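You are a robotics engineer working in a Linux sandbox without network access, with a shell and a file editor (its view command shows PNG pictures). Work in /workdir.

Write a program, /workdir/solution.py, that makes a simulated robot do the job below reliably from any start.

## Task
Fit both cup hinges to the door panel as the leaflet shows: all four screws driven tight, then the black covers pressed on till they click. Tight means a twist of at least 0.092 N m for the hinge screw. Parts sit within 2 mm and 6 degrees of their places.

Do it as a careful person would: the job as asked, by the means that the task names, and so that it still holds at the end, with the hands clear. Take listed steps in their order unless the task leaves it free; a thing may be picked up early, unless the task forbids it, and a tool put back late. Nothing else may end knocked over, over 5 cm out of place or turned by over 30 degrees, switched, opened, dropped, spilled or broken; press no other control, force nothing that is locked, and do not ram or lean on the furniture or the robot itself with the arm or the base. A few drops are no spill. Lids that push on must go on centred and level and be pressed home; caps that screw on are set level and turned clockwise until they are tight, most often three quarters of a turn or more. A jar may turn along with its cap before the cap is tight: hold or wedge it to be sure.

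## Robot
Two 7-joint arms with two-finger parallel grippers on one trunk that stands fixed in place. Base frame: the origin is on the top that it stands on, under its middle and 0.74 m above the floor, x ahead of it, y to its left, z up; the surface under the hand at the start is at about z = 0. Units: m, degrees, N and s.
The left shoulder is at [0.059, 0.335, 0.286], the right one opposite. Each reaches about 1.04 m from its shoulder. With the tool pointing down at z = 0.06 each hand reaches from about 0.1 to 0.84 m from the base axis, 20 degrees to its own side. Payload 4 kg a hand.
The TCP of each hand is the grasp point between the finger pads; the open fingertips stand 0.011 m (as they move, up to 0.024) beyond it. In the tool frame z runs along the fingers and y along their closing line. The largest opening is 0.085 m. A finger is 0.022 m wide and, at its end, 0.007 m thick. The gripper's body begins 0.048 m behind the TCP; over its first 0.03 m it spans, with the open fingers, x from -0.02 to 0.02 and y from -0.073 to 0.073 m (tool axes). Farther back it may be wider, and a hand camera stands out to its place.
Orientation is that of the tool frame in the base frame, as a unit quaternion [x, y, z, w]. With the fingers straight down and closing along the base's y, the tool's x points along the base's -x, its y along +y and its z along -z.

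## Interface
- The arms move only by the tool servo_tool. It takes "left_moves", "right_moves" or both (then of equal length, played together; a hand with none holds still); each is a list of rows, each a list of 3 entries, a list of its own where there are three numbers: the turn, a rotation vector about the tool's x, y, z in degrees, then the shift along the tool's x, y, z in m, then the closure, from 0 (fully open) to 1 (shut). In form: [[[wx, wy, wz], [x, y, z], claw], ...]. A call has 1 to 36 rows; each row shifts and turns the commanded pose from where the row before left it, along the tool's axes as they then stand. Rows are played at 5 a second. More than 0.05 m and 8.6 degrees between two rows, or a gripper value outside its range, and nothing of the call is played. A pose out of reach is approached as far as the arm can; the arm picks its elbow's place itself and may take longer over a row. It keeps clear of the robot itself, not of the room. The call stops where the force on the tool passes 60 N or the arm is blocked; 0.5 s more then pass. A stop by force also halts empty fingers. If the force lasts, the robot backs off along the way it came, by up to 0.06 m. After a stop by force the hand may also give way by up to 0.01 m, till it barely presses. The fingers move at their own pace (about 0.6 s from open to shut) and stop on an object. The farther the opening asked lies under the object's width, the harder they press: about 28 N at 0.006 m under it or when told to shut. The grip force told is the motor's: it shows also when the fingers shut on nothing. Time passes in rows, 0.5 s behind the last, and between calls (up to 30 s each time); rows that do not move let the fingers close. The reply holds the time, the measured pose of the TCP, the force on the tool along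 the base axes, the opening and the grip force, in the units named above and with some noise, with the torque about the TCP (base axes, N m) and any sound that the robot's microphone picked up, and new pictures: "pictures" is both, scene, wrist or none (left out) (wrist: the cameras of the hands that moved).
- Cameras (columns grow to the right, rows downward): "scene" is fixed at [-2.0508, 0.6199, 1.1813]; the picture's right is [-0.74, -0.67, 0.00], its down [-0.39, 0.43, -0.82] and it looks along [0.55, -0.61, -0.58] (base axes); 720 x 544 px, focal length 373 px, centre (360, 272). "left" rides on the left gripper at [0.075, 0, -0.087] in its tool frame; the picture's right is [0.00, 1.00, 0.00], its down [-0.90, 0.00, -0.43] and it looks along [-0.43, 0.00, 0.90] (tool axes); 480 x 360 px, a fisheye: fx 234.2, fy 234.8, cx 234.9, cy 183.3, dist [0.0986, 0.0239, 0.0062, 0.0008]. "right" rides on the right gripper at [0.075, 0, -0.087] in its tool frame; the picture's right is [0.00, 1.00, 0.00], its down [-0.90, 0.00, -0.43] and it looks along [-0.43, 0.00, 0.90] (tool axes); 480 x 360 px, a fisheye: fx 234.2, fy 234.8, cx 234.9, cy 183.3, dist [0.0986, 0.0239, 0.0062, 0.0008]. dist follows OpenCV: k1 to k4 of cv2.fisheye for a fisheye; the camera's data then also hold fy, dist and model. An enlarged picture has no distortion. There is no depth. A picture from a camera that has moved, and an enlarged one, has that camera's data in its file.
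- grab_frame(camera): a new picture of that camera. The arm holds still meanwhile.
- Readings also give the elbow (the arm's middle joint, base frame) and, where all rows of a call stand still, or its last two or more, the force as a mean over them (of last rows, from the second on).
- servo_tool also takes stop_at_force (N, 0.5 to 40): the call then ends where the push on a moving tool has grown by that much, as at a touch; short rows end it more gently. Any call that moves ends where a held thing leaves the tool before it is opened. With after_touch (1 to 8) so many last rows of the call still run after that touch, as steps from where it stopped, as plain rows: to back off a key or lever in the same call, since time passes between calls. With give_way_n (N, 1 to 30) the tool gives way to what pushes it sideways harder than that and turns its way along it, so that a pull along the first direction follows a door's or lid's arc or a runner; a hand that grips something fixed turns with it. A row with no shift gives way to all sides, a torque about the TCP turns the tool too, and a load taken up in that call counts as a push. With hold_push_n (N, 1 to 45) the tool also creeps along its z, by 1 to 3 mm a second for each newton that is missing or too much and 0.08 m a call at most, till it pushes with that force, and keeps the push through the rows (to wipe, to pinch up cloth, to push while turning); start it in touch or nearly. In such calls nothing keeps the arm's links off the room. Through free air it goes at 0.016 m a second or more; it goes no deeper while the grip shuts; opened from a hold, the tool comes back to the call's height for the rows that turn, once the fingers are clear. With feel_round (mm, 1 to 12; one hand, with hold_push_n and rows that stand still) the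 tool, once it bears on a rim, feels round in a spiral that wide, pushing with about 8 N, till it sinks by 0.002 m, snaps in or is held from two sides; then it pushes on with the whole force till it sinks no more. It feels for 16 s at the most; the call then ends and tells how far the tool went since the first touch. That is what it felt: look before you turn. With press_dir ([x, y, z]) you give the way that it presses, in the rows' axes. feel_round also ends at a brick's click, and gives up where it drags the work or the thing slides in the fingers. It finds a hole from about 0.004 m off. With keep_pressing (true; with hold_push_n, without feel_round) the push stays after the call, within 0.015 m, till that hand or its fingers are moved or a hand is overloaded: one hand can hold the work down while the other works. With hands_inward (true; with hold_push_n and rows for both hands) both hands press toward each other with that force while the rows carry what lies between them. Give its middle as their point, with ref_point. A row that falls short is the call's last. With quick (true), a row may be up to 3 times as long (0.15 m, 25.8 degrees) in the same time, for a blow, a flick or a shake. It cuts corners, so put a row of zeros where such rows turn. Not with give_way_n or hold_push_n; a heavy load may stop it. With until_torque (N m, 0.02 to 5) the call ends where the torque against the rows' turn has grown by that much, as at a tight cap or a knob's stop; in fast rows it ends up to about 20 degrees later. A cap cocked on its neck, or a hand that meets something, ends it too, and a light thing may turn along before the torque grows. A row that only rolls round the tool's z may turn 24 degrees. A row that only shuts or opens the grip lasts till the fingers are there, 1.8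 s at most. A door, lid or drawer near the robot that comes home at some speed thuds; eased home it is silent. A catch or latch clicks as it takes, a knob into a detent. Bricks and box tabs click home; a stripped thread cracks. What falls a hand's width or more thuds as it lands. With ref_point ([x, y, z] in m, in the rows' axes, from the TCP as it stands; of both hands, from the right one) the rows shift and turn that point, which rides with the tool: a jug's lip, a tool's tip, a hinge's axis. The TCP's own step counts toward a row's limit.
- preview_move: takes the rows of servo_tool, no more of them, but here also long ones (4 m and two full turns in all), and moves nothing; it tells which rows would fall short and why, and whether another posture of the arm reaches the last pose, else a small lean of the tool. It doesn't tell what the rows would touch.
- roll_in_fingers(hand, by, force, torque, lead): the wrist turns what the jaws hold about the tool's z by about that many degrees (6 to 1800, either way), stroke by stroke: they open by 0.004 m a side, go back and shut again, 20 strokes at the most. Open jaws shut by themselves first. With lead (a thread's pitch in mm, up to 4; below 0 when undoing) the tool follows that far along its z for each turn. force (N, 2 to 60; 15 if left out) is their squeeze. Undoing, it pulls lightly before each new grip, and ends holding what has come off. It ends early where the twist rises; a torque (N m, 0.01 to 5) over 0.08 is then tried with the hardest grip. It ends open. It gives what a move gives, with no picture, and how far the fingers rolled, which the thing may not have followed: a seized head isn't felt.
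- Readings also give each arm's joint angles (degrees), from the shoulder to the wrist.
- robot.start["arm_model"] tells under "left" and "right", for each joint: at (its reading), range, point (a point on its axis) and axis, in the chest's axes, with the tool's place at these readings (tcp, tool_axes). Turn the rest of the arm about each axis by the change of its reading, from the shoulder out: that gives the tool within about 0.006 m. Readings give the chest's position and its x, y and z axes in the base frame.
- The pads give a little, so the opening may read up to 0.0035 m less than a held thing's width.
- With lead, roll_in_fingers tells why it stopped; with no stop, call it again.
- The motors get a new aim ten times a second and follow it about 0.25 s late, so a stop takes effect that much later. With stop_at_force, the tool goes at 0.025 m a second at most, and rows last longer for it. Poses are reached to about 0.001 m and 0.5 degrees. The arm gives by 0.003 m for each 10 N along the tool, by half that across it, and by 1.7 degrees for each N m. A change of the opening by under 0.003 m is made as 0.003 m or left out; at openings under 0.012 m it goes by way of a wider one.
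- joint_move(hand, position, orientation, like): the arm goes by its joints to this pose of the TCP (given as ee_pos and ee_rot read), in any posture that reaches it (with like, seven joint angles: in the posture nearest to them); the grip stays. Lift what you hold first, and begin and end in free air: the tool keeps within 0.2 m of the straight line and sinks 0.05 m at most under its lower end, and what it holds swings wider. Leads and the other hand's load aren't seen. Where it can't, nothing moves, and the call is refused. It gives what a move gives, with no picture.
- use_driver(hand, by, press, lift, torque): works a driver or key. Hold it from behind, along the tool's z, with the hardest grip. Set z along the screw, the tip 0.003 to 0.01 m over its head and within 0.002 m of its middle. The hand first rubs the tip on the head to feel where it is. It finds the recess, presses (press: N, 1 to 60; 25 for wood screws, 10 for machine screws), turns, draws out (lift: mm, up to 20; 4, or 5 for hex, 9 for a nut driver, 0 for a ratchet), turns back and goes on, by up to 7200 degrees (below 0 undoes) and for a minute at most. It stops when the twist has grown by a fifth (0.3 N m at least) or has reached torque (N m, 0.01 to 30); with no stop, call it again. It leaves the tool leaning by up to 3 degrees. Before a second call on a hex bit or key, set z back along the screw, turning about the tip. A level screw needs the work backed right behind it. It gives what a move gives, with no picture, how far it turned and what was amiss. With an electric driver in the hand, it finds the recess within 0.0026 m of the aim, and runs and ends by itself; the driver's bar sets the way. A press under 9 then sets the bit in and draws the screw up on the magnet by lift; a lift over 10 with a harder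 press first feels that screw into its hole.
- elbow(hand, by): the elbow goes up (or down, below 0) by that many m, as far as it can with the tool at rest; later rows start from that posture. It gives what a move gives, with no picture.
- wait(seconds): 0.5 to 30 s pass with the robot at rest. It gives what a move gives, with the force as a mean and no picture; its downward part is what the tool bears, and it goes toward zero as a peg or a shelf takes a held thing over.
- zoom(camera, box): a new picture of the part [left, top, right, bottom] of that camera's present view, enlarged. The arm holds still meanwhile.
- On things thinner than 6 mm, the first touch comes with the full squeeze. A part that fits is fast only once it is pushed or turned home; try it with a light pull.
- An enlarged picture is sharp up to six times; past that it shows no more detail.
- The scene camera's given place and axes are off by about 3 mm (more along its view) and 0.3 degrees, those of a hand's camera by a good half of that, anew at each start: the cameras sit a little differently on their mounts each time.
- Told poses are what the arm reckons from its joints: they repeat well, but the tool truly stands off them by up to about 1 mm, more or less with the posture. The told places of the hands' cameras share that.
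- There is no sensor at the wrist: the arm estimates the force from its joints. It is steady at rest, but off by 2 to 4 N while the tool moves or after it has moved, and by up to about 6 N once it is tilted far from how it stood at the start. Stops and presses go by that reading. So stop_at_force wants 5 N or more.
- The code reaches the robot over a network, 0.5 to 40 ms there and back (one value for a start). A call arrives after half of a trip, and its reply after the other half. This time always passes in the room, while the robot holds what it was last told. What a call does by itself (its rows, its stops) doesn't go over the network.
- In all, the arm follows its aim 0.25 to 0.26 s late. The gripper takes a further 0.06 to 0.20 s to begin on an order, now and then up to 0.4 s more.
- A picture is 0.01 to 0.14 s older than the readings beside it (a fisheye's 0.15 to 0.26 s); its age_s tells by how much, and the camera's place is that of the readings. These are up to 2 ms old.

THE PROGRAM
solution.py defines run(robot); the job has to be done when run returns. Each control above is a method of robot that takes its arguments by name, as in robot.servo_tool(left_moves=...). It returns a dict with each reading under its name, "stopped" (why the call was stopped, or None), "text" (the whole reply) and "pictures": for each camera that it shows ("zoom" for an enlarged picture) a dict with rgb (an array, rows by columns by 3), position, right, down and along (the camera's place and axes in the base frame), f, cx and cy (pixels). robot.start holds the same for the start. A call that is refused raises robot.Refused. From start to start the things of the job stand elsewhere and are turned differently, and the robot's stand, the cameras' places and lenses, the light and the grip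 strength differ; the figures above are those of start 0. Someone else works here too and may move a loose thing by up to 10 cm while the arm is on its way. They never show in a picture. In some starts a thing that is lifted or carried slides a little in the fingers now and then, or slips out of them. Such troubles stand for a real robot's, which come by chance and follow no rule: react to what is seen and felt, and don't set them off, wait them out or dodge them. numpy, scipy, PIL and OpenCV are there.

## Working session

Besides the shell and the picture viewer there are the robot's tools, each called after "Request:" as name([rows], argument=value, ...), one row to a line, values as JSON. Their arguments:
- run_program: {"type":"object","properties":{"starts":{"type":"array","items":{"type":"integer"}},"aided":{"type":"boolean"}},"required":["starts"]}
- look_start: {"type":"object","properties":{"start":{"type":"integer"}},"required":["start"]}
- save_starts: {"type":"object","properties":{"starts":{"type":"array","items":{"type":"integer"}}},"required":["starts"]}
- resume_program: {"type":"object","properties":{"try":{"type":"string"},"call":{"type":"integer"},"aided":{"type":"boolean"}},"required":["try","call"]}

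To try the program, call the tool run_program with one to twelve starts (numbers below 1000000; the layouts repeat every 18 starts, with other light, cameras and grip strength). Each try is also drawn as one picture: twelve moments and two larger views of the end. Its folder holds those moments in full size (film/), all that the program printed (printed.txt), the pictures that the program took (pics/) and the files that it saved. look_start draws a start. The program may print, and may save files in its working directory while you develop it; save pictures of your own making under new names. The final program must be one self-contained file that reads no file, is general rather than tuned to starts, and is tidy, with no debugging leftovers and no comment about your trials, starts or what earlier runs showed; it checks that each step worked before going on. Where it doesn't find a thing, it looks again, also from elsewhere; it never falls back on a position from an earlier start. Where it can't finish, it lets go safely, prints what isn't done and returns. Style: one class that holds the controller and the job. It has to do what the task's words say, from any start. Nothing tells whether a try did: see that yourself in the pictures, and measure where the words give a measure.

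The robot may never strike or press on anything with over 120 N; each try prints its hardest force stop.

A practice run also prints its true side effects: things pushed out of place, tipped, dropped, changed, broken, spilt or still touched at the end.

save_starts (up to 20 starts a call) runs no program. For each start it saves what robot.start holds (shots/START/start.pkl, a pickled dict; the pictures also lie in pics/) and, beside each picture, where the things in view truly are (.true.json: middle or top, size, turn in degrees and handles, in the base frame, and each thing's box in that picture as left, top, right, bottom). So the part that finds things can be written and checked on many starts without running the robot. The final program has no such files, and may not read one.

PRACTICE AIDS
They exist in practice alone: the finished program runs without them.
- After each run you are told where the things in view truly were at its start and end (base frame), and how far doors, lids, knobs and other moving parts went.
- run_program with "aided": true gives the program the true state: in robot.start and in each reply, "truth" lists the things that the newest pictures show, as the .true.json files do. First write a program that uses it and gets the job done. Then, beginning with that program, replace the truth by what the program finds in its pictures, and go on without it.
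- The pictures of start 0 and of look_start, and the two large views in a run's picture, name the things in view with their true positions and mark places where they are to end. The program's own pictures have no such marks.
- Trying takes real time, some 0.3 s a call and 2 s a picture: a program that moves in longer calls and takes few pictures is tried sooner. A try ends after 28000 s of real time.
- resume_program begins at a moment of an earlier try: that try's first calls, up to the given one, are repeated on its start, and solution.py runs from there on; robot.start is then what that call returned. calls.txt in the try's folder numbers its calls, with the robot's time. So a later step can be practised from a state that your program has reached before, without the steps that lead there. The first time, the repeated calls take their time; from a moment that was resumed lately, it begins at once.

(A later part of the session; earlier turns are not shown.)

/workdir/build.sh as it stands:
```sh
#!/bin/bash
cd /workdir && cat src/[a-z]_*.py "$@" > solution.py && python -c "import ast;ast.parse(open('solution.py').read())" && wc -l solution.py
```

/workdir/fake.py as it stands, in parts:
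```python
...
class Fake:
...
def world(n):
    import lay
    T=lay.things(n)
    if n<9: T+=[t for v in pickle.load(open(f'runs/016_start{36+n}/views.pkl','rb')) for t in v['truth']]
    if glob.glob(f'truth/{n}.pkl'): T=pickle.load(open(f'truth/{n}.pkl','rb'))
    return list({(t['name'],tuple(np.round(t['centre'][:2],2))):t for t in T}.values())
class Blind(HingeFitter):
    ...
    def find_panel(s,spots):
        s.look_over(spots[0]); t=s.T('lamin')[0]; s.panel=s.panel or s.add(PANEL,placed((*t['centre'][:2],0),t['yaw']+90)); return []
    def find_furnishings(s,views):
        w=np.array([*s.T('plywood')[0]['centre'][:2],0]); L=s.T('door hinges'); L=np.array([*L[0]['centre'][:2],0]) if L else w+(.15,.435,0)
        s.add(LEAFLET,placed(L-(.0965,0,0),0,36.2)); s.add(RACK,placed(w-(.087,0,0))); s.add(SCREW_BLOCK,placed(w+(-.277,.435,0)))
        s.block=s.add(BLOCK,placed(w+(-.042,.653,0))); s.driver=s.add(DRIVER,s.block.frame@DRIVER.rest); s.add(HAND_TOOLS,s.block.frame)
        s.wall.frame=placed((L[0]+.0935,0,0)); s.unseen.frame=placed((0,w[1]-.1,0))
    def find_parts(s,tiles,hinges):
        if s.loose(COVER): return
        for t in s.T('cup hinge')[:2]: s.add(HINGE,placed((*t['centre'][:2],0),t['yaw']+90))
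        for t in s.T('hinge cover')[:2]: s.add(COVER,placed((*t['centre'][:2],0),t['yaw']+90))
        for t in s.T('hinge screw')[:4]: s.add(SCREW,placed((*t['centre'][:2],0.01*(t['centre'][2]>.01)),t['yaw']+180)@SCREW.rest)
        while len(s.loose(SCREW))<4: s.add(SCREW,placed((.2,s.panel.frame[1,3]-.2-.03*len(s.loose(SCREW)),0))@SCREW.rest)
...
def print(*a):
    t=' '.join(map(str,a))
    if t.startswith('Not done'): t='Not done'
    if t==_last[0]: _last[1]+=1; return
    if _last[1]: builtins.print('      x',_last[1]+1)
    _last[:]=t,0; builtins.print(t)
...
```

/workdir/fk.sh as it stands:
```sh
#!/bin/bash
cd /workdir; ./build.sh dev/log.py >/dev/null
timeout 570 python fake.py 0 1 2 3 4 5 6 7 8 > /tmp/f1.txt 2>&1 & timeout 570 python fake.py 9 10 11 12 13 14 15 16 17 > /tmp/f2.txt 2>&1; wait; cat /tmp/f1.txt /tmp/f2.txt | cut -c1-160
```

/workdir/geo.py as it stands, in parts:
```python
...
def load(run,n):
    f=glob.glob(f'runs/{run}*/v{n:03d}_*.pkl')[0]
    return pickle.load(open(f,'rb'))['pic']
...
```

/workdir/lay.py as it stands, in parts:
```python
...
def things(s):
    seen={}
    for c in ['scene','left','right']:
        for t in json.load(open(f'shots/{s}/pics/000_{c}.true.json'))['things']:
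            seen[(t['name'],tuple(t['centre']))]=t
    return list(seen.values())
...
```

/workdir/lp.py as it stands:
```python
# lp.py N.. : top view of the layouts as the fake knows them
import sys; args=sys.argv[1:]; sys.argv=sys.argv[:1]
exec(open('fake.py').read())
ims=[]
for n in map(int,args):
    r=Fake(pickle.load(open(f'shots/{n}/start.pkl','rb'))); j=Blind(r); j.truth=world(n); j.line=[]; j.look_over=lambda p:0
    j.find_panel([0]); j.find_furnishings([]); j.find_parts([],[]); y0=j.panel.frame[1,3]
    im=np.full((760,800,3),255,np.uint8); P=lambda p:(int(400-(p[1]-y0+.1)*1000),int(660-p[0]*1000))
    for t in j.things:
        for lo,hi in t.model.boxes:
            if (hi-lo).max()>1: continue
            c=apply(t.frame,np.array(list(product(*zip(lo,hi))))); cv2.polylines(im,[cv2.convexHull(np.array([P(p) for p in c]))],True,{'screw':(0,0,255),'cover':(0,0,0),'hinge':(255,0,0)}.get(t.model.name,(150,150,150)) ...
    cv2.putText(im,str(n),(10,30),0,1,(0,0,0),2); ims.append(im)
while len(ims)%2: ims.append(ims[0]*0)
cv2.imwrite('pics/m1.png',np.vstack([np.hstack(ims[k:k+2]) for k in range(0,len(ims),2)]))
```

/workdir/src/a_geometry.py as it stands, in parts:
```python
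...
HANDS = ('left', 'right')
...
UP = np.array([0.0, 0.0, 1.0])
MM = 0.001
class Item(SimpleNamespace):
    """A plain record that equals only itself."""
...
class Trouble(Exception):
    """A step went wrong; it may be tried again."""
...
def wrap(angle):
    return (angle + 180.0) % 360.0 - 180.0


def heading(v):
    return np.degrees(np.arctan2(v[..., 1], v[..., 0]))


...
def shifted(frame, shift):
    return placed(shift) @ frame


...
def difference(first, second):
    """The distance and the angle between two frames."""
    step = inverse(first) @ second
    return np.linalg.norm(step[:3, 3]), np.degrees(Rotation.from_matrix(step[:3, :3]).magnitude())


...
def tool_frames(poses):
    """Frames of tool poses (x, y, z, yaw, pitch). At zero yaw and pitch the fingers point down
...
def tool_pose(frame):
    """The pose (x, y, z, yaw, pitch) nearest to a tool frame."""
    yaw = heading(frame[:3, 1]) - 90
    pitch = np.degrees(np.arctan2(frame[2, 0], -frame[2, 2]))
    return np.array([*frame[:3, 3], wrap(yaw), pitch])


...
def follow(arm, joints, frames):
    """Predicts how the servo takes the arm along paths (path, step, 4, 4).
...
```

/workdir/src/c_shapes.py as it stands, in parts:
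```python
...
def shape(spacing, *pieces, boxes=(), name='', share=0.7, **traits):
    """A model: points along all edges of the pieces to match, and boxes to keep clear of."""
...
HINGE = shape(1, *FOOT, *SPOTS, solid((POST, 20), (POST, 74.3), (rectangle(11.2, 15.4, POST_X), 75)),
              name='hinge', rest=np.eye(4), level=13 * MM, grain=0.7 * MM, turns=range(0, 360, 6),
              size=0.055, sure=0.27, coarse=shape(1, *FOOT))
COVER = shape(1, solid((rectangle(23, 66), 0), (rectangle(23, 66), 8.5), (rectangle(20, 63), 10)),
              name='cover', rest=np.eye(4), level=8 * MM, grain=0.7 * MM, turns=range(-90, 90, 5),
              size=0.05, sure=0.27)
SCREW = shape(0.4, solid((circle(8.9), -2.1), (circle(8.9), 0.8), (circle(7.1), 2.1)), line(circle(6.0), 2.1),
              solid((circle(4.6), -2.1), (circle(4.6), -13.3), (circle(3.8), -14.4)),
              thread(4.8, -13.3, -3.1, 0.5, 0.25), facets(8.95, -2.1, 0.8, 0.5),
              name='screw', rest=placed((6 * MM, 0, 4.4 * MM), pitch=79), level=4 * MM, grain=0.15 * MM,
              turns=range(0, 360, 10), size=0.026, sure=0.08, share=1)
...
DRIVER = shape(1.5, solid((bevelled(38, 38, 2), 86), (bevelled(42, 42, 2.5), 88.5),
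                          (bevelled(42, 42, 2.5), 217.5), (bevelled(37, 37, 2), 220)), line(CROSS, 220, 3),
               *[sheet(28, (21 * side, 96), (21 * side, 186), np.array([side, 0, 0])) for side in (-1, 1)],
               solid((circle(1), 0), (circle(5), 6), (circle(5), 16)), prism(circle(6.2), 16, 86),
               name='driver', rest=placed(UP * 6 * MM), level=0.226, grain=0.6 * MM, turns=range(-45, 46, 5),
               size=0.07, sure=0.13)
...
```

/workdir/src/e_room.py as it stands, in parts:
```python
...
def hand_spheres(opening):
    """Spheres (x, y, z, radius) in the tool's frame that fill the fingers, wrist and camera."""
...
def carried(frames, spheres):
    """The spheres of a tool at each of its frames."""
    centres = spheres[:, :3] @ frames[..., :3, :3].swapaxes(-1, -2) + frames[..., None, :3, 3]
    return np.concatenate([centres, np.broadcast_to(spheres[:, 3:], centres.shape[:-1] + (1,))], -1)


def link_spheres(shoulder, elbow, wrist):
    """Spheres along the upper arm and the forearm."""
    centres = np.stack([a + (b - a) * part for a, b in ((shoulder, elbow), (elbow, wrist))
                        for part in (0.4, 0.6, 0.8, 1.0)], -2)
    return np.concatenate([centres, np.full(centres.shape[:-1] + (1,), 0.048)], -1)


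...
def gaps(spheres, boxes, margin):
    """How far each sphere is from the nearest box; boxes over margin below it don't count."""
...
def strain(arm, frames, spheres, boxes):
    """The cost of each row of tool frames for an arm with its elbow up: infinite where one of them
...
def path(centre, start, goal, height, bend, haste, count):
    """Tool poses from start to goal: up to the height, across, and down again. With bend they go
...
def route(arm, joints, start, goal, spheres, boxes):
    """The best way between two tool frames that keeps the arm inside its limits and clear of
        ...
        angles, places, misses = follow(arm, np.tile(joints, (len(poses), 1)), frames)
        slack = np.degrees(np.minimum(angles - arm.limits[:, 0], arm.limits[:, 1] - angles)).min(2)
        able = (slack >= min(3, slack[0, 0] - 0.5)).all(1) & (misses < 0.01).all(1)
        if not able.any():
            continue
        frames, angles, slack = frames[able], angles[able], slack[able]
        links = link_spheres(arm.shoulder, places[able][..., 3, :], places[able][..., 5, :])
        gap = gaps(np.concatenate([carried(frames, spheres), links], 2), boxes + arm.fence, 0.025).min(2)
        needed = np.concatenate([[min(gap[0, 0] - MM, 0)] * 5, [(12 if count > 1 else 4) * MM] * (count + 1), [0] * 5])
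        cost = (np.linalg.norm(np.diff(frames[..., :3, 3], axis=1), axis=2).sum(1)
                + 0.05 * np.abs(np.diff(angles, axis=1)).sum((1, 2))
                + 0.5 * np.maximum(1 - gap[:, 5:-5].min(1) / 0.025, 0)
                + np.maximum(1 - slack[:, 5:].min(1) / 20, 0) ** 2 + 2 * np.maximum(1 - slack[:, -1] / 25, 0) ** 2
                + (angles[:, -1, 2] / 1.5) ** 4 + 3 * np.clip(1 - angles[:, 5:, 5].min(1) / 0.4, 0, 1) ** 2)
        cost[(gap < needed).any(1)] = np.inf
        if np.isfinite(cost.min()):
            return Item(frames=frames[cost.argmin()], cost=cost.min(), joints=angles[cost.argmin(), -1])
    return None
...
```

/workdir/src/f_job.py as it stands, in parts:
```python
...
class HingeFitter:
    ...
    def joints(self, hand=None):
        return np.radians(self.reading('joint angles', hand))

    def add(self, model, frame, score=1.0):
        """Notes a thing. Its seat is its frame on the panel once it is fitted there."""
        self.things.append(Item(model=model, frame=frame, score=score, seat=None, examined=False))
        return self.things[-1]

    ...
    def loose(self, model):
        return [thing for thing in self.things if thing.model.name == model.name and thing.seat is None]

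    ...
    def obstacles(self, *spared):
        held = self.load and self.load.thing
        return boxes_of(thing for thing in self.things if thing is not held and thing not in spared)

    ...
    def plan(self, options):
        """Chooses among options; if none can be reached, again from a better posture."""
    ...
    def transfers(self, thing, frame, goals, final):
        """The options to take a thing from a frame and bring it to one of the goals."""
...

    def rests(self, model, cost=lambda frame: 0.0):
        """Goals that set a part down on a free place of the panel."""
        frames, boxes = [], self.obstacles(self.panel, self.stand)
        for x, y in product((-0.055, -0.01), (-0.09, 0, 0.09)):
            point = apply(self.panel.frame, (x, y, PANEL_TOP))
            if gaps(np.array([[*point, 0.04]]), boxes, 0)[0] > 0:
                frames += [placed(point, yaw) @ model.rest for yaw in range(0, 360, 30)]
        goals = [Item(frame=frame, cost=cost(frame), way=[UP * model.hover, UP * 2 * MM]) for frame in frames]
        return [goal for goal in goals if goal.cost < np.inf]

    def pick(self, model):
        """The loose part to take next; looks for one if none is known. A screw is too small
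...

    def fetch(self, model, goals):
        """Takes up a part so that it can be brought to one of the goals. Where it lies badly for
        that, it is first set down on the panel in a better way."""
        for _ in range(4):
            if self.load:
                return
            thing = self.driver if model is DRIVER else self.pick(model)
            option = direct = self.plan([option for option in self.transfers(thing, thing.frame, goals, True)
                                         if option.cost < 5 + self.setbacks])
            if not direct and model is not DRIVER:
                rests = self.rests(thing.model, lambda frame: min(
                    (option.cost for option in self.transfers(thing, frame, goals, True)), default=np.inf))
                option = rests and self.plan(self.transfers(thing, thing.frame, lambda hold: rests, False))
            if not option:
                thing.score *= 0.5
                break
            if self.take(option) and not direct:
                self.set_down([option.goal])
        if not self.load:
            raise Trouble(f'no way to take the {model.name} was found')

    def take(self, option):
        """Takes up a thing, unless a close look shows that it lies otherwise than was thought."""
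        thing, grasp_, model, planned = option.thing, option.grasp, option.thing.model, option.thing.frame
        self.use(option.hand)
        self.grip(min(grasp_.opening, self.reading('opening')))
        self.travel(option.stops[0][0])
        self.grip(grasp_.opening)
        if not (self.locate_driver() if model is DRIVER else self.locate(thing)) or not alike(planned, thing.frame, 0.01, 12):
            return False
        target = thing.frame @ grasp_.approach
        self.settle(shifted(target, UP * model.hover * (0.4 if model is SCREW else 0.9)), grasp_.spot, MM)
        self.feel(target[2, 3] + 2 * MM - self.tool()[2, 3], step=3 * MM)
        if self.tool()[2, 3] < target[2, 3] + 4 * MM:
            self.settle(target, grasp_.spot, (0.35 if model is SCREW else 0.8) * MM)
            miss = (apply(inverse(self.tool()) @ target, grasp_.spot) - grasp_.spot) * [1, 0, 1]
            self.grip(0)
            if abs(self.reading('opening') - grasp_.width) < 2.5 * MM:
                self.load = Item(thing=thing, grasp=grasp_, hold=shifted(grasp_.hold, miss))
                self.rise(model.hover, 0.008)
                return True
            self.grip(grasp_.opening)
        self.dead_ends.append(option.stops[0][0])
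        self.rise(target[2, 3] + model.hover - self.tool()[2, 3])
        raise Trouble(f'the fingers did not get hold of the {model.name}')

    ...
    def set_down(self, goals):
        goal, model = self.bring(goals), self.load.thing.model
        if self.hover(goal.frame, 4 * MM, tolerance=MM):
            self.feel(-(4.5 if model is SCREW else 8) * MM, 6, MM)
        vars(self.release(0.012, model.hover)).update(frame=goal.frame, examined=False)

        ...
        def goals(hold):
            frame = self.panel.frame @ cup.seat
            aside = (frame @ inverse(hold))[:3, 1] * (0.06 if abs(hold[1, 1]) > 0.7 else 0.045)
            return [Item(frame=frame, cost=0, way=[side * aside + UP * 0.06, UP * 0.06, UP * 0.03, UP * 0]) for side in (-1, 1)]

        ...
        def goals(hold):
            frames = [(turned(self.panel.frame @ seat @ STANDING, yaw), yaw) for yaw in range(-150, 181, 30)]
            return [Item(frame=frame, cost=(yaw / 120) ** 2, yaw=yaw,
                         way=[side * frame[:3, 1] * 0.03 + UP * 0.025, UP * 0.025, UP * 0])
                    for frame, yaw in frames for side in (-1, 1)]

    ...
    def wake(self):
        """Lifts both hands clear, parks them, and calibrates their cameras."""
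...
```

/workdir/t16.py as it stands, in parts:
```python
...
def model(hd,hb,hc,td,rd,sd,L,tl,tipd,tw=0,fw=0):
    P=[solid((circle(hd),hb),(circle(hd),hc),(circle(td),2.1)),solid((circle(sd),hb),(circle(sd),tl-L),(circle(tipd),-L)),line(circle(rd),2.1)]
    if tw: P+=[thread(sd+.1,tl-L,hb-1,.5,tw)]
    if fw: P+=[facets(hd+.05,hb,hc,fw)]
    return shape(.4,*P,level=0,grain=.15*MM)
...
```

View /workdir/pics/m1.png

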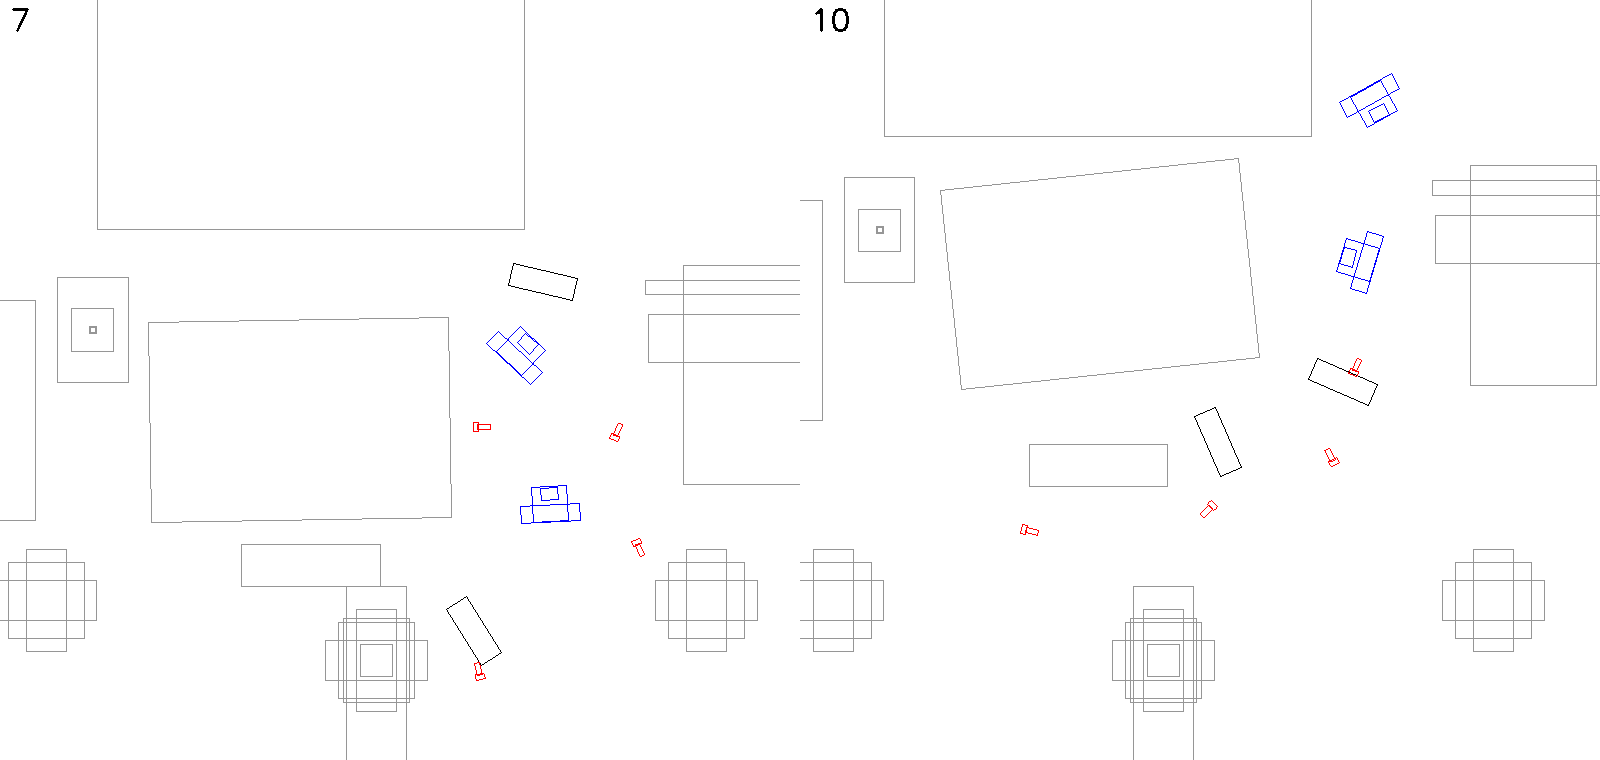

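```bash
cd /workdir && cat > dbg1.py <<'EOF'
import sys; args=sys.argv[1:]; sys.argv=sys.argv[:1]
exec(open('fake.py').read())
n=int(args[0]); model=globals()[args[1]]; near=np.array([float(a) for a in args[2:4]])/1000
r=Fake(pickle.load(open(f'shots/{n}/start.pkl','rb'))); j=Blind(r); j.truth=world(n); j.line=[]; j.look_over=lambda p:0
j.wake(); j.find_panel([0]); j.find_furnishings([]); j.find_parts([],[])
for t in j.loose(HINGE)+(j.loose(SCREW) if model is COVER else []): j.things.remove(t)
th=min(j.loose(model),key=lambda t:np.linalg.norm(t.frame[:2,3]-near)); print(th.frame[:3,3], heading(th.frame[:3,0]))
for t in j.truth:
    if np.linalg.norm(np.array(t['centre'][:2])-near)<.05: print(t)
boxes=j.obstacles(th)
for g,h in product(model.grasps,HANDS):
    tool=th.frame@g.approach; way=np.array([shifted(tool,UP*model.hover*p) for p in (1,.5,0)]); sp=np.vstack([hand_spheres(g.opening),hand_spheres(g.width)])
    c0=strain(Item(**{**vars(j.arms[h]),'fence':[]}),way[None],sp,[])[0]; c=strain(j.arms[h],way[None],sp,boxes)[0]
    if c0<np.inf:
        G=[gaps(carried(way,sp),[b],0.05).min() for b in boxes]
        rt=route(j.arms[h],j.joints(h),j.tool(h),way[0],hand_spheres(g.opening),boxes) if c<np.inf else None
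        print(h[0],tool_pose(tool)[3:].round(),'%.1f %.1f'%(c0,c),'handgap %.1f'%(min(G)*1000),(boxes[np.argmin(G)][0][:3,3]*1000).round(), rt and round(rt.cost,1))
EOF
python dbg1.py 7 COVER 29 -98; python dbg1.py 10 SCREW 293 -190 | head -8
```

```text
   joint_move right [-118.  -36.  -62.   98.  -32.   99. -125.] [ 0.35 -0.35  0.36]
[ 0.029 -0.098  0.   ] 122.0
{'name': 'hinge cover', 'centre': [0.029, -0.098, 0.005], 'size': [0.066, 0.023, 0.01], 'yaw': 32.0, 'tilt': 0, 'foot_top_z': [0.0, 0.011]}
{'name': 'hinge screw', 'centre': [-0.011, -0.103, 0.003], 'size': [0.009, 0.009, 0.017], 'yaw': 12.0, 'tilt': 79, 'foot_top_z': [-0.004, 0.011]}
l [122.   0.] 0.0 inf handgap 2.0 [250.   0. -50.] None
l [122.  20.] 0.6 inf handgap -40.3 [  0.   0. 450.] None
r [122.  20.] 2.0 inf handgap -40.3 [  0.   0. 450.] None
l [122. -20.] 0.0 0.0 handgap 2.5 [250.   0. -50.] None
l [122.  40.] 2.7 inf handgap -33.5 [  0.   0. 450.] None
r [122.  40.] 1.8 inf handgap -33.5 [  0.   0. 450.] None
l [122. -35.] 0.0 inf handgap -0.7 [  60. -330.  170.] None
l [122.  60.] 2.0 inf handgap -51.2 [ 0.  0. 41.] None
r [122.  60.] 1.8 inf handgap -51.2 [ 0.  0. 41.] None
l [-148.    0.] 0.0 inf handgap -1.0 [ 0.  0. 25.] None
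l [-148.   20.] 0.2 inf handgap 2.5 [250.   0. -50.] None
l [-148.  -20.] 0.2 inf handgap -5.3 [ 0.  0. 25.] None
r [-148.  -20.] 0.8 inf handgap -5.3 [ 0.  0. 25.] None
l [-148.   40.] 0.5 inf handgap 2.9 [250.   0. -50.] None
l [-148.  -35.] 0.2 inf handgap -15.6 [-23.   0.  92.] None
r [-148.  -35.] 0.2 inf handgap -15.6 [-23.   0.  92.] None
l [-148.   60.] 0.8 0.8 handgap 2.8 [250.   0. -50.] None
r [-148.   60.] 2.1 2.1 handgap 2.8 [250.   0. -50.] None
l [32.  0.] 0.0 inf handgap -1.0 [ 0.  0. 25.] None
l [32. 20.] 0.2 inf handgap -5.3 [ 0.  0. 25.] None
r [32. 20.] 1.8 inf handgap -5.3 [ 0.  0. 25.] None
l [ 32. -20.] 0.0 inf handgap 2.5 [250.   0. -50.] None
l [32. 40.] 1.3 inf handgap -16.2 [-23.   0.  92.] None
r [32. 40.] 1.6 inf handgap -16.2 [-23.   0.  92.] None
l [ 32. -35.] 0.0 inf handgap 2.9 [250.   0. -50.] None
l [32. 60.] 2.3 inf handgap -18.9 [-23.   0.  92.] None
r [32. 60.] 1.7 inf handgap -18.9 [-23.   0.  92.] None
l [-58.   0.] 0.1 inf handgap -12.5 [  0.   0. 450.] None
l [-58.  20.] 0.6 0.6 handgap 2.5 [250.   0. -50.] None
l [-58. -20.] 0.6 inf handgap -40.3 [  0.   0. 450.] None
r [-58. -20.] 0.4 inf handgap -40.3 [  0.   0. 450.] None
l [-58.  40.] 0.9 inf handgap -5.7 [  60. -330.  170.] None
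l [-58. -35.] 0.6 inf handgap -39.0 [  0.   0. 450.] None
r [-58. -35.] 0.0 inf handgap -39.0 [  0.   0. 450.] None
l [-58.  60.] 2.0 inf handgap -0.8 [  60. -330.  170.] None
[ 0.287 -0.191  0.004] 157.0
{'name': 'hinge screw', 'centre': [0.293, -0.193, 0.003], 'size': [0.009, 0.009, 0.017], 'yaw': -23.0, 'tilt': 79, 'foot_top_z': [-0.004, 0.011], 'box': [298, -39, 313, -26]}
{'name': 'hinge cover', 'centre': [0.278, -0.18, 0.005], 'size': [0.066, 0.023, 0.01], 'yaw': -113.0, 'tilt': 0, 'foot_top_z': [0.0, 0.011], 'box': [287, -66, 347, -19]}
l [157.  54.] 1.0 inf handgap -3.7 [ 278. -180.    5.] None
l [157.  62.] 1.5 inf handgap -4.7 [ 278. -180.    5.] None
r [157.  62.] 1.7 inf handgap -4.7 [ 278. -180.    5.] None
l [157.  70.] 1.9 inf handgap -5.9 [ 278. -180.    5.] None
r [157.  70.] 1.3 inf handgap -5.9 [ 278. -180.    5.] None
```

```bash
cd /workdir && cat >> dbg1.py <<'EOF'
def why(arm,joints,start,goal,spheres,boxes):
    start, goal = tool_pose(start), tool_pose(goal); turn = wrap(goal[3] - start[3]); boxes=boxes+arm.fence
    for winding in (turn, turn - np.copysign(360, turn)):
        goal[3] = start[3] + winding
        count = int(max(np.linalg.norm(goal[:3] - start[:3]) / 0.025, np.linalg.norm(goal[3:] - start[3:]) / 7.5)) + 1
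        for rise,bend in product((0,.06,.2),(1,0)):
            fr=tool_frames(path(arm.shoulder,start,goal,min(start[2],goal[2])+rise,bend,0,count))[None]
            a,pl,m=follow(arm,joints[None],fr); S=np.concatenate([carried(fr,spheres),link_spheres(arm.shoulder,pl[...,3,:],pl[...,5,:])],2)[0]
            G=np.array([gaps(S,[b],.025) for b in boxes]); G[:,5:-5]-=.012; G[:,:,:len(spheres)]+=.003*(np.arange(G.shape[1])>=G.shape[1]-5)[:,None]; b,st,sp=np.unravel_index(G.argmin(),G.shape)
            print(round(winding),rise,bend,'J',np.degrees(a[0,-1]).round(),'slack %.0f'%np.degrees(np.minimum(a-arm.limits[:,0],arm.limits[:,1]-a)).min(),'gap %.0f'%(G.min()*1000),(boxes[b][0][:3,3]*1000).round(),'step',st,'/',G.shape[1],'sphere',sp-len(spheres))
if len(args)>4:
    h={'l':'left','r':'right'}[args[4]]; g=min(model.grasps,key=lambda g:np.abs(wrap(tool_pose(th.frame@g.approach)[3:]-[float(a) for a in args[5:7]])).sum())
    why(j.arms[h],j.joints(h),j.tool(h),shifted(th.frame@g.approach,UP*model.hover),hand_spheres(g.opening),boxes)
EOF
python dbg1.py 7 COVER 29 -98 l 122 -20 | tail -12;  python dbg1.py 7 COVER 29 -98 r -148 60 | tail -12
```

```text
-113 0 1 J [ 67.  51. -35.  90.  16.  62. -47.] slack 35 gap -3 [  56. -327.  490.] step 38 / 44 sphere -3
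-113 0 0 J [ 60.  57. -50.  90.  30.  67. -58.] slack 6 gap -21 [-23.   0.  92.] step 33 / 44 sphere -33
-113 0.06 1 J [ 67.  51. -35.  90.  17.  63. -47.] slack 35 gap -3 [  56. -327.  490.] step 38 / 44 sphere -3
-113 0.06 0 J [ -70.  -53. -136.   90.  -40.   75.    5.] slack 11 gap -70 [  0.   0. 450.] step 36 / 44 sphere 4
-113 0.2 1 J [ 67.  52. -36.  90.  18.  63. -48.] slack 27 gap -3 [  56. -327.  490.] step 38 / 44 sphere -3
-113 0.2 0 J [ -64.  -58. -123.   90.  -49.   82.   12.] slack 13 gap -62 [  0.   0. 450.] step 37 / 44 sphere 4
247 0 1 J [  95.   46.   13.   92.  -20.   64. -374.] slack -199 gap -35 [  0.   0. 450.] step 39 / 45 sphere 3
247 0 0 J [ -87. -119.   -9.   91.  -13.  192. -224.] slack -75 gap -65 [ 60. 330. 170.] step 20 / 45 sphere -2
247 0.06 1 J [  90.   45.    5.   91.  -14.   62. -379.] slack -206 gap -4 [  56. -327.  490.] step 38 / 45 sphere -3
247 0.06 0 J [ -85. -119.  -13.   91.    2.  191. -211.] slack -74 gap -67 [  0.   0. 450.] step 30 / 45 sphere 2
247 0.2 1 J [  83.   46.   -7.   91.   -6.   61. -387.] slack -216 gap -4 [  56. -327.  490.] step 38 / 45 sphere -3
247 0.2 0 J [ -82. -118.  -17.   91.   21.  192. -194.] slack -75 gap -70 [  0.   0. 450.] step 27 / 45 sphere 2
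87 0 1 J [ 142.   61.  -28.  135.   63.   75. -205.] slack -30 gap -9 [  500. -1470.   134.] step 10 / 37 sphere -41
87 0 0 J [  19. -141.  -49.  135.  -63.  104.  -31.] slack -15 gap -104 [250.   0. -50.] step 31 / 37 sphere 3
87 0.06 1 J [ 139.   62.  -31.  135.   63.   77. -207.] slack -32 gap 0 [  500. -1470.   134.] step 11 / 37 sphere -33
87 0.06 0 J [  22. -137.  -55.  135.  -63.   99.  -33.] slack -11 gap -78 [  60. -330.  170.] step 20 / 37 sphere -9
87 0.2 1 J [ 134.   65.  -39.  135.   64.   84. -210.] slack -35 gap 19 [  0.   0. 450.] step 28 / 37 sphere -10
87 0.2 0 J [  28. -129.  -67.  135.  -62.   88.  -39.] slack -3 gap -63 [  500. -1470.   134.] step 36 / 37 sphere 3
-273 0 1 J [-160.   70.   52.  138.   -4.   28. -120.] slack -35 gap -99 [  500. -1470.   134.] step 40 / 49 sphere 5
-273 0 0 J [-150.   85.   70.  138.  -39.   38.  -79.] slack -30 gap -88 [  60. -330.  170.] step 35 / 49 sphere -7
-273 0.06 1 J [  31. -106.   83.  225.  -59.  -56. -237.] slack -80 gap -129 [  500. -1470.   134.] step 48 / 49 sphere 3
-273 0.06 0 J [-165.   65.   43.  137.   14.   29. -140.] slack -25 gap -88 [  60. -330.  170.] step 35 / 49 sphere -7
-273 0.2 1 J [ 115.  110.  273.  135.   51.  142. -250.] slack -98 gap -38 [  0.   0. 450.] step 37 / 49 sphere 3
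-273 0.2 0 J [ -68. -104.  100.  138.   57.  136. -242.] slack -67 gap -47 [  60. -330.  170.] step 30 / 49 sphere -12
```

```bash
cd /workdir && python - <<'EOF'
s=open('src/e_room.py').read()
old=s[s.index("        needed = np.concatenate(["):s.index("        cost = (np.linalg.norm(np.diff(frames")]
s=s.replace(old,"""        margins = np.minimum(np.minimum(np.arange(count + 1), np.arange(count, -1, -1)) + 1, 4) * 3 * MM
        needed = np.concatenate([[min(gap[0, 0] - MM, 0)] * 5, margins, [0] * 5])
""")
open('src/e_room.py','w').write(s)
s=open('src/f_job.py').read()
a=s.index("    def fetch(self, model, goals):"); b=s.index("    def take(self, option):")
s=s[:a]+'''    def relay(self, thing, goals=None):
        """The option to move a thing onto the panel, so that it lies well for the goals, if any."""
        rests = self.rests(thing.model)
        for rest in rests if goals else ():
            rest.cost = min((option.cost for option in self.transfers(thing, rest.frame, goals, True)), default=np.inf)
        rests = [rest for rest in rests if rest.cost < np.inf]
        return self.plan(self.transfers(thing, thing.frame, lambda hold: rests, False)) if rests else None

    def make_room(self, thing):
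        """The option to move a loose part that hems a thing in."""
        near = [other for model in (HINGE, COVER) for other in self.loose(model)
                if other is not thing and difference(other.frame, thing.frame)[0] < 0.1]
        return near and self.relay(min(near, key=lambda other: difference(other.frame, thing.frame)[0]))

    def fetch(self, model, goals):
        """Takes up a part so that it can be brought to one of the goals. Where it lies badly for
        that, it is first set down on the panel in a better way."""
        for _ in range(5):
            if self.load:
                return
            thing = self.driver if model is DRIVER else self.pick(model)
            option = direct = self.plan(self.transfers(thing, thing.frame, goals, True))
            if model is not DRIVER and not (direct and direct.total < 5 + 2 * thing.moves):
                option = self.relay(thing, goals) or direct or self.make_room(thing)
            if not option:
                thing.score *= 0.5
                break
            if self.take(option) and option is not direct:
                option.thing.moves += 1
                self.set_down([option.goal])
        if not self.load:
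            raise Trouble(f'no way to take the {model.name} was found')

'''+s[b:]
s=s.replace("score=score, seat=None, examined=False))","score=score, seat=None, examined=False, moves=0))")
s=s.replace('''    def rests(self, model, cost=lambda frame: 0.0):''','''    def rests(self, model):''')
s=s.replace('''        goals = [Item(frame=frame, cost=cost(frame), way=[UP * model.hover, UP * 2 * MM]) for frame in frames]
        return [goal for goal in goals if goal.cost < np.inf]''','''        return [Item(frame=frame, cost=0, way=[UP * model.hover, UP * 2 * MM]) for frame in frames]''')
open('src/f_job.py','w').write(s)
EOF
./fk.sh
```

```text
layout 0
Trying to set the right screw of the right hinge: no way to take the screw was found.
   hl hl sr* sl* sl* sr sr sr sr* sr dl cl cr* cr sim 685 cpu 48
layout 1
   hr hl sr* sr sr* sl sr sl dl cl* cl cl* cl sim 645 cpu 47
layout 2
   hl hl sl sl sl* sl sr dl cl cr* cr sim 546 cpu 33
layout 3
   hl hr sl* sr sr* sr* sl sr sr dl cr* cr cl* cl sim 737 cpu 44
layout 4
   joint_move right [ 64. -14. 109.  93.  13.  83. -12.] [ 0.26 -0.63  0.35]
   hl hl sl sr sr sr dl cl cl* cl sim 526 cpu 30
layout 5
  take screw [159. 455.] l pose [79. 40.] -> [120.  40.] cost 8.7 RELAY 22s
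   hl hl sl* sl* sl sl sl sl dl cl* cl cl* cl sim 645 cpu 40
layout 6
   hr hr sl* sr sl* sr* sl sl sr dl cl cl sim 692 cpu 46
layout 7
   joint_move right [-118.  -36.  -62.   98.  -32.   99. -125.] [ 0.35 -0.35  0.36]
  take screw [ -17. -104.] l pose [-168.  -20.] -> [-180.  -20.] cost 7.5 RELAY 28s
   joint_move right [ 58. -24.  89.  94.  24.  87. -26.] [ 0.26 -0.62  0.35]
   hl hl sl* sl sl* sl sr sr* sr dl cl* cl cl* cl sim 704 cpu 58
layout 8
   joint_move left [ 67. -12. 113.  93.  11.  83. -11.] [0.27 0.62 0.35]
   joint_move right [ 62. -29.  86.  92.  29.  90. -31.] [ 0.27 -0.63  0.35]
   hl hl sl* sr* sl* sl sl sr sr dl cl* cl cl sim 658 cpu 45
layout 9
   joint_move right [ 71. -10. 118.  93.   9.  82.  -9.] [ 0.27 -0.62  0.35]
   hl hl sl* sl* sl sl* sl sl sr dl cl cl sim 607 cpu 39
layout 10
Trying to set the left screw of the right hinge: no way to take the screw was found.
   hl hr cl* sr* sl* sl sr sl sl* sr dl cl cl sim 680 cpu 47
layout 11
   hl hl sl* sl* sl* sl sl sl sr dl cl cl sim 612 cpu 42
layout 12
   hr hr sr sr* sl* sl* sr sl sl dl cl cl sim 618 cpu 34
layout 13
   hl hl sl* sr* sr* sr sr sr sr dl cr* cr cl* cl sim 648 cpu 48
layout 14
   hl hr sl sl sl sr* sr dl cl cl sim 538 cpu 25
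layout 15
   hl hl sr* sl* sl sl* sr sr sr dl cr* cr cr* cr sim 669 cpu 46
layout 16
  take cover [ 70. 100.] r pose [-93.   0.] -> [-90.   0.] cost 6.2 RELAY 46s
   hl hl sl sr* sl* sl* sr sl sl dl cl cr sim 694 cpu 48
layout 17
   hl hl sr* sl sr* sl* sl sr sr dl cl cl sim 654 cpu 42
```

```bash
cd /workdir
./build.sh dev/log.py
```

```text
1705 solution.py
```

Request:
run_program(starts=[60,61,62,63,64,65,66,67,68,69,70,71], aided=true)

```text
start 60: the program ran to its end; ended at 5 s after 5 calls; force stops 0; side effects: none; picture: runs/025_start60/film.png
truly, at the start (base frame, m): laminated door panel middle [0.355, 0.065, 0.009], turned -86.0 degrees; cup hinge middle [0.53, -0.207, 0.038], turned 61.0 degrees; cup hinge middle [0.427, -0.214, 0.038], turned -16.0 degrees; hinge screw middle [0.121, -0.012, 0.003], turned -81.0 degrees; hinge screw middle [0.11, 0.125, 0.003], turned 150.0 degrees; hinge screw middle [0.257, -0.143, 0.004], turned -20.0 degrees; hinge screw middle [0.371, -0.123, 0.003], turned 90.0 degrees; hinge cover middle [0.131, -0.156, 0.005], turned 28.0 degrees; hinge cover middle [0.34, -0.204, 0.005], turned 50.0 degrees; plywood drawer bottom middle [0.472, -0.37, 0.084], turned -90.0 degrees; electric cross screwdriver middle [0.43, 0.282, 0.159], turned 0.0 degrees; long divider middle [0.439, -0.37, 0.032], turned -90.0 degrees; long divider middle [0.403, -0.37, 0.032], turned -90.0 degrees; short divider middle [0.367, -0.37, 0.032], turned -90.0 degrees; way bar (green end pushed in: it drives in; red: o middle [0.43, 0.277, 0.108], slid to 0.005 (shut -0.005, open 0.005); door hinges leaflet middle [0.626, 0.071, 0.133], turned -89.0 degrees
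truly, at the end (base frame, m): laminated door panel middle [0.355, 0.065, 0.009], turned -86.0 degrees; cup hinge middle [0.53, -0.207, 0.038], turned 61.0 degrees; cup hinge middle [0.427, -0.214, 0.038], turned -16.0 degrees; hinge screw middle [0.121, -0.012, 0.003], turned -81.0 degrees; hinge screw middle [0.11, 0.125, 0.003], turned 150.0 degrees; hinge screw middle [0.257, -0.143, 0.004], turned -20.0 degrees; hinge screw middle [0.371, -0.123, 0.003], turned 90.0 degrees; hinge cover middle [0.131, -0.156, 0.005], turned 28.0 degrees; hinge cover middle [0.34, -0.204, 0.005], turned 50.0 degrees; plywood drawer bottom middle [0.472, -0.37, 0.084], turned -90.0 degrees; electric cross screwdriver middle [0.43, 0.282, 0.159], turned 0.0 degrees; way bar (green end pushed in: it drives in; red: o middle [0.43, 0.277, 0.108], slid to 0.005 (shut -0.005, open 0.005); long divider middle [0.439, -0.37, 0.032], turned -90.0 degrees; door hinges leaflet middle [0.626, 0.071, 0.133], turned -89.0 degrees; long divider middle [0.403, -0.37, 0.032], turned -90.0 degrees; short divider middle [0.367, -0.37, 0.032], turned -90.0 degrees
truly, parts that move: way bar (green end pushed in: it drives in; red: o slides from -5 (shut) to 5 (open) mm: 5 at the start, 5 to 5 on the way, 5 at the end
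"solution.py", line 948, in travel
    if way and not self.would_fall_short(way.frames):
                   ~~~~~~~~~~~~~~~~~~~~~^^^^^^^^^^^^
  File "solution.py", line 943, in would_fall_short
    return self.call('preview_move', **{f'{self.hand}_moves': rows})[f'{self.hand} hand would fall short']
           ~~~~~~~~~^^^^^^^^^^^^^^^^^^^^^^^^^^^^^^^^^^^^^^^^^^^^^^^^
  File "solution.py", line 1677, in _call
    if r[f'{self.hand} hand would fall short']: _w('!! preview', r['text'][:200].replace('\n', ' '))
       ~^^^^^^^^^^^^^^^^^^^^^^^^^^^^^^^^^^^^^^
KeyError: 'right hand would fall short'

sim 5.1 real 3 calls [5, 0]

start 61: the program ran to its end; ended at 5 s after 5 calls; force stops 0; side effects: none; picture: runs/025_start61/film.png
truly, at the start (base frame, m): laminated door panel middle [0.24, 0.076, 0.009], turned -89.0 degrees; cup hinge middle [0.156, -0.174, 0.038], turned -87.0 degrees; cup hinge middle [0.309, -0.145, 0.038], turned -133.0 degrees; hinge screw middle [0.233, -0.106, 0.003], turned -91.0 degrees; hinge screw middle [0.112, -0.263, 0.003], turned -157.0 degrees; hinge screw middle [0.228, -0.241, 0.003], turned -22.0 degrees; hinge cover middle [0.378, -0.167, 0.005], turned 77.0 degrees; door hinges leaflet middle [0.529, 0.065, 0.133], turned -90.0 degrees; plywood drawer bottom middle [0.372, -0.37, 0.084], turned -90.0 degrees; long divider middle [0.339, -0.37, 0.032], turned -90.0 degrees; long divider middle [0.303, -0.37, 0.032], turned -90.0 degrees; short divider middle [0.267, -0.37, 0.032], turned -90.0 degrees; electric cross screwdriver middle [0.33, 0.282, 0.159], turned 0.0 degrees; divider rack middle [0.285, -0.37, 0.013], turned -90.0 degrees; dovetailed drawer leaflet middle [0.539, -0.69, 0.133],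 turned -90.0 degrees; short divider middle [0.231, -0.37, 0.032], turned -90.0 degrees
truly, at the end (base frame, m): laminated door panel middle [0.24, 0.076, 0.009], turned -89.0 degrees; cup hinge middle [0.156, -0.174, 0.038], turned -87.0 degrees; cup hinge middle [0.309, -0.145, 0.038], turned -133.0 degrees; hinge screw middle [0.233, -0.106, 0.003], turned -91.0 degrees; hinge screw middle [0.112, -0.263, 0.003], turned -157.0 degrees; hinge screw middle [0.228, -0.241, 0.003], turned -22.0 degrees; hinge cover middle [0.029, -0.098, 0.005], turned 32.0 degrees; hinge cover middle [0.378, -0.167, 0.005], turned 77.0 degrees; plywood drawer bottom middle [0.372, -0.37, 0.084], turned -90.0 degrees; door hinges leaflet middle [0.529, 0.065, 0.133], turned -90.0 degrees; long divider middle [0.339, -0.37, 0.032], turned -90.0 degrees; electric cross screwdriver middle [0.33, 0.282, 0.159], turned 0.0 degrees; long divider middle [0.303, -0.37, 0.032], turned -90.0 degrees; short divider middle [0.267, -0.37, 0.032], turned -90.0 degrees; way bar (green end pushed in: it drives in; red: o middle [0.33, 0.277, 0.108], slid to 0.005 (shut -0.005, open 0.005); divider rack middle [0.285, -0.37, 0.013], turned -90.0 degrees
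truly, parts that move: way bar (green end pushed in: it drives in; red: o slides from -5 (shut) to 5 (open) mm: 5 at the start, 5 to 5 on the way, 5 at the end
"solution.py", line 948, in travel
    if way and not self.would_fall_short(way.frames):
                   ~~~~~~~~~~~~~~~~~~~~~^^^^^^^^^^^^
  File "solution.py", line 943, in would_fall_short
    return self.call('preview_move', **{f'{self.hand}_moves': rows})[f'{self.hand} hand would fall short']
           ~~~~~~~~~^^^^^^^^^^^^^^^^^^^^^^^^^^^^^^^^^^^^^^^^^^^^^^^^
  File "solution.py", line 1677, in _call
    if r[f'{self.hand} hand would fall short']: _w('!! preview', r['text'][:200].replace('\n', ' '))
       ~^^^^^^^^^^^^^^^^^^^^^^^^^^^^^^^^^^^^^^
KeyError: 'right hand would fall short'

sim 5.4 real 3 calls [5, 0]

start 62: the program ran to its end; ended at 5 s after 5 calls; force stops 0; side effects: none; picture: runs/025_start62/film.png
truly, at the start (base frame, m): laminated door panel middle [0.297, 0.123, 0.009], turned -91.0 degrees; cup hinge middle [0.199, -0.105, 0.038], turned -174.0 degrees; cup hinge middle [0.12, -0.127, 0.038], turned -3.0 degrees; hinge screw middle [0.279, -0.091, 0.003], turned -80.0 degrees; hinge screw middle [0.093, 0.104, 0.003], turned -114.0 degrees; hinge screw middle [0.182, -0.169, 0.003], turned 145.0 degrees; hinge screw middle [0.448, -0.042, 0.003], turned 23.0 degrees; hinge cover middle [0.099, -0.064, 0.005], turned -17.0 degrees; hinge cover middle [0.337, -0.091, 0.005], turned 99.0 degrees; electric cross screwdriver middle [0.38, 0.332, 0.159], turned 0.0 degrees; way bar (green end pushed in: it drives in; red: o middle [0.38, 0.327, 0.108], slid to 0.005 (shut -0.005, open 0.005); plywood drawer bottom middle [0.422, -0.32, 0.084], turned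 -90.0 degrees; electric cross screwdriver shaft middle [0.38, 0.333, 0.055], turned to -0.0 degrees (shut 0.0, open 360.0); door hinges leaflet middle [0.579, 0.115, 0.133], turned -90.0 degrees; tool block middle [0.38, 0.333, 0.035], turned 0.0 degrees; long divider middle [0.389, -0.32, 0.032], turned -90.0 degrees
truly, at the end (base frame, m): laminated door panel middle [0.297, 0.123, 0.009], turned -91.0 degrees; cup hinge middle [0.199, -0.105, 0.038], turned -174.0 degrees; cup hinge middle [0.12, -0.127, 0.038], turned -3.0 degrees; hinge screw middle [0.279, -0.091, 0.003], turned -80.0 degrees; hinge screw middle [0.093, 0.104, 0.003], turned -114.0 degrees; hinge screw middle [0.182, -0.169, 0.003], turned 145.0 degrees; hinge screw middle [0.448, -0.042, 0.003], turned 23.0 degrees; hinge cover middle [0.099, -0.064, 0.005], turned -17.0 degrees; hinge cover middle [0.337, -0.091, 0.005], turned 99.0 degrees; electric cross screwdriver middle [0.38, 0.332, 0.159], turned 0.0 degrees; way bar (green end pushed in: it drives in; red: o middle [0.38, 0.327, 0.108], slid to 0.005 (shut -0.005, open 0.005); plywood drawer bottom middle [0.422, -0.32, 0.084], turned -90.0 degrees; electric cross screwdriver shaft middle [0.38, 0.333, 0.055], turned to -0.0 degrees (shut 0.0, open 360.0); tool block middle [0.38, 0.333, 0.035], turned 0.0 degrees; door hinges leaflet middle [0.579, 0.115, 0.133], turned -90.0 degrees; long divider middle [0.389, -0.32, 0.032], turned -90.0 degrees
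truly, parts that move: way bar (green end pushed in: it drives in; red: o slides from -5 (shut) to 5 (open) mm: 5 at the start, 5 to 5 on the way, 5 at the end; electric cross screwdriver shaft turns from 0 (shut) to 360 (open) degrees: -0 at the start, -0 to -0 on the way, -0 at the end
"solution.py", line 948, in travel
    if way and not self.would_fall_short(way.frames):
                   ~~~~~~~~~~~~~~~~~~~~~^^^^^^^^^^^^
  File "solution.py", line 943, in would_fall_short
    return self.call('preview_move', **{f'{self.hand}_moves': rows})[f'{self.hand} hand would fall short']
           ~~~~~~~~~^^^^^^^^^^^^^^^^^^^^^^^^^^^^^^^^^^^^^^^^^^^^^^^^
  File "solution.py", line 1677, in _call
    if r[f'{self.hand} hand would fall short']: _w('!! preview', r['text'][:200].replace('\n', ' '))
       ~^^^^^^^^^^^^^^^^^^^^^^^^^^^^^^^^^^^^^^
KeyError: 'right hand would fall short'

sim 4.5 real 2 calls [5, 0]

start 63: the program ran to its end; ended at 5 s after 5 calls; force stops 0; side effects: none; picture: runs/025_start63/film.png
truly, at the start (base frame, m): laminated door panel middle [0.331, 0.083, 0.009], turned -90.0 degrees; cup hinge middle [0.272, -0.194, 0.038], turned -8.0 degrees; cup hinge middle [0.471, -0.146, 0.038], turned 69.0 degrees; hinge screw middle [0.178, -0.122, 0.003], turned 104.0 degrees; hinge screw middle [0.301, -0.11, 0.003], turned 122.0 degrees; hinge screw middle [0.137, 0.002, 0.003], turned -150.0 degrees; hinge screw middle [0.205, -0.209, 0.003], turned 106.0 degrees; hinge cover middle [0.386, -0.169, 0.005], turned 3.0 degrees; hinge cover middle [0.118, -0.06, 0.005], turned 8.0 degrees; plywood drawer bottom middle [0.472, -0.37, 0.084], turned -90.0 degrees; door hinges leaflet middle [0.625, 0.103, 0.133], turned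 -89.0 degrees; electric cross screwdriver middle [0.43, 0.282, 0.159], turned 0.0 degrees; long divider middle [0.439, -0.37, 0.032], turned -90.0 degrees; way bar (green end pushed in: it drives in; red: o middle [0.43, 0.277, 0.108], slid to 0.005 (shut -0.005, open 0.005); long divider middle [0.403, -0.37, 0.032], turned -90.0 degrees; short divider middle [0.367, -0.37, 0.032], turned -90.0 degrees
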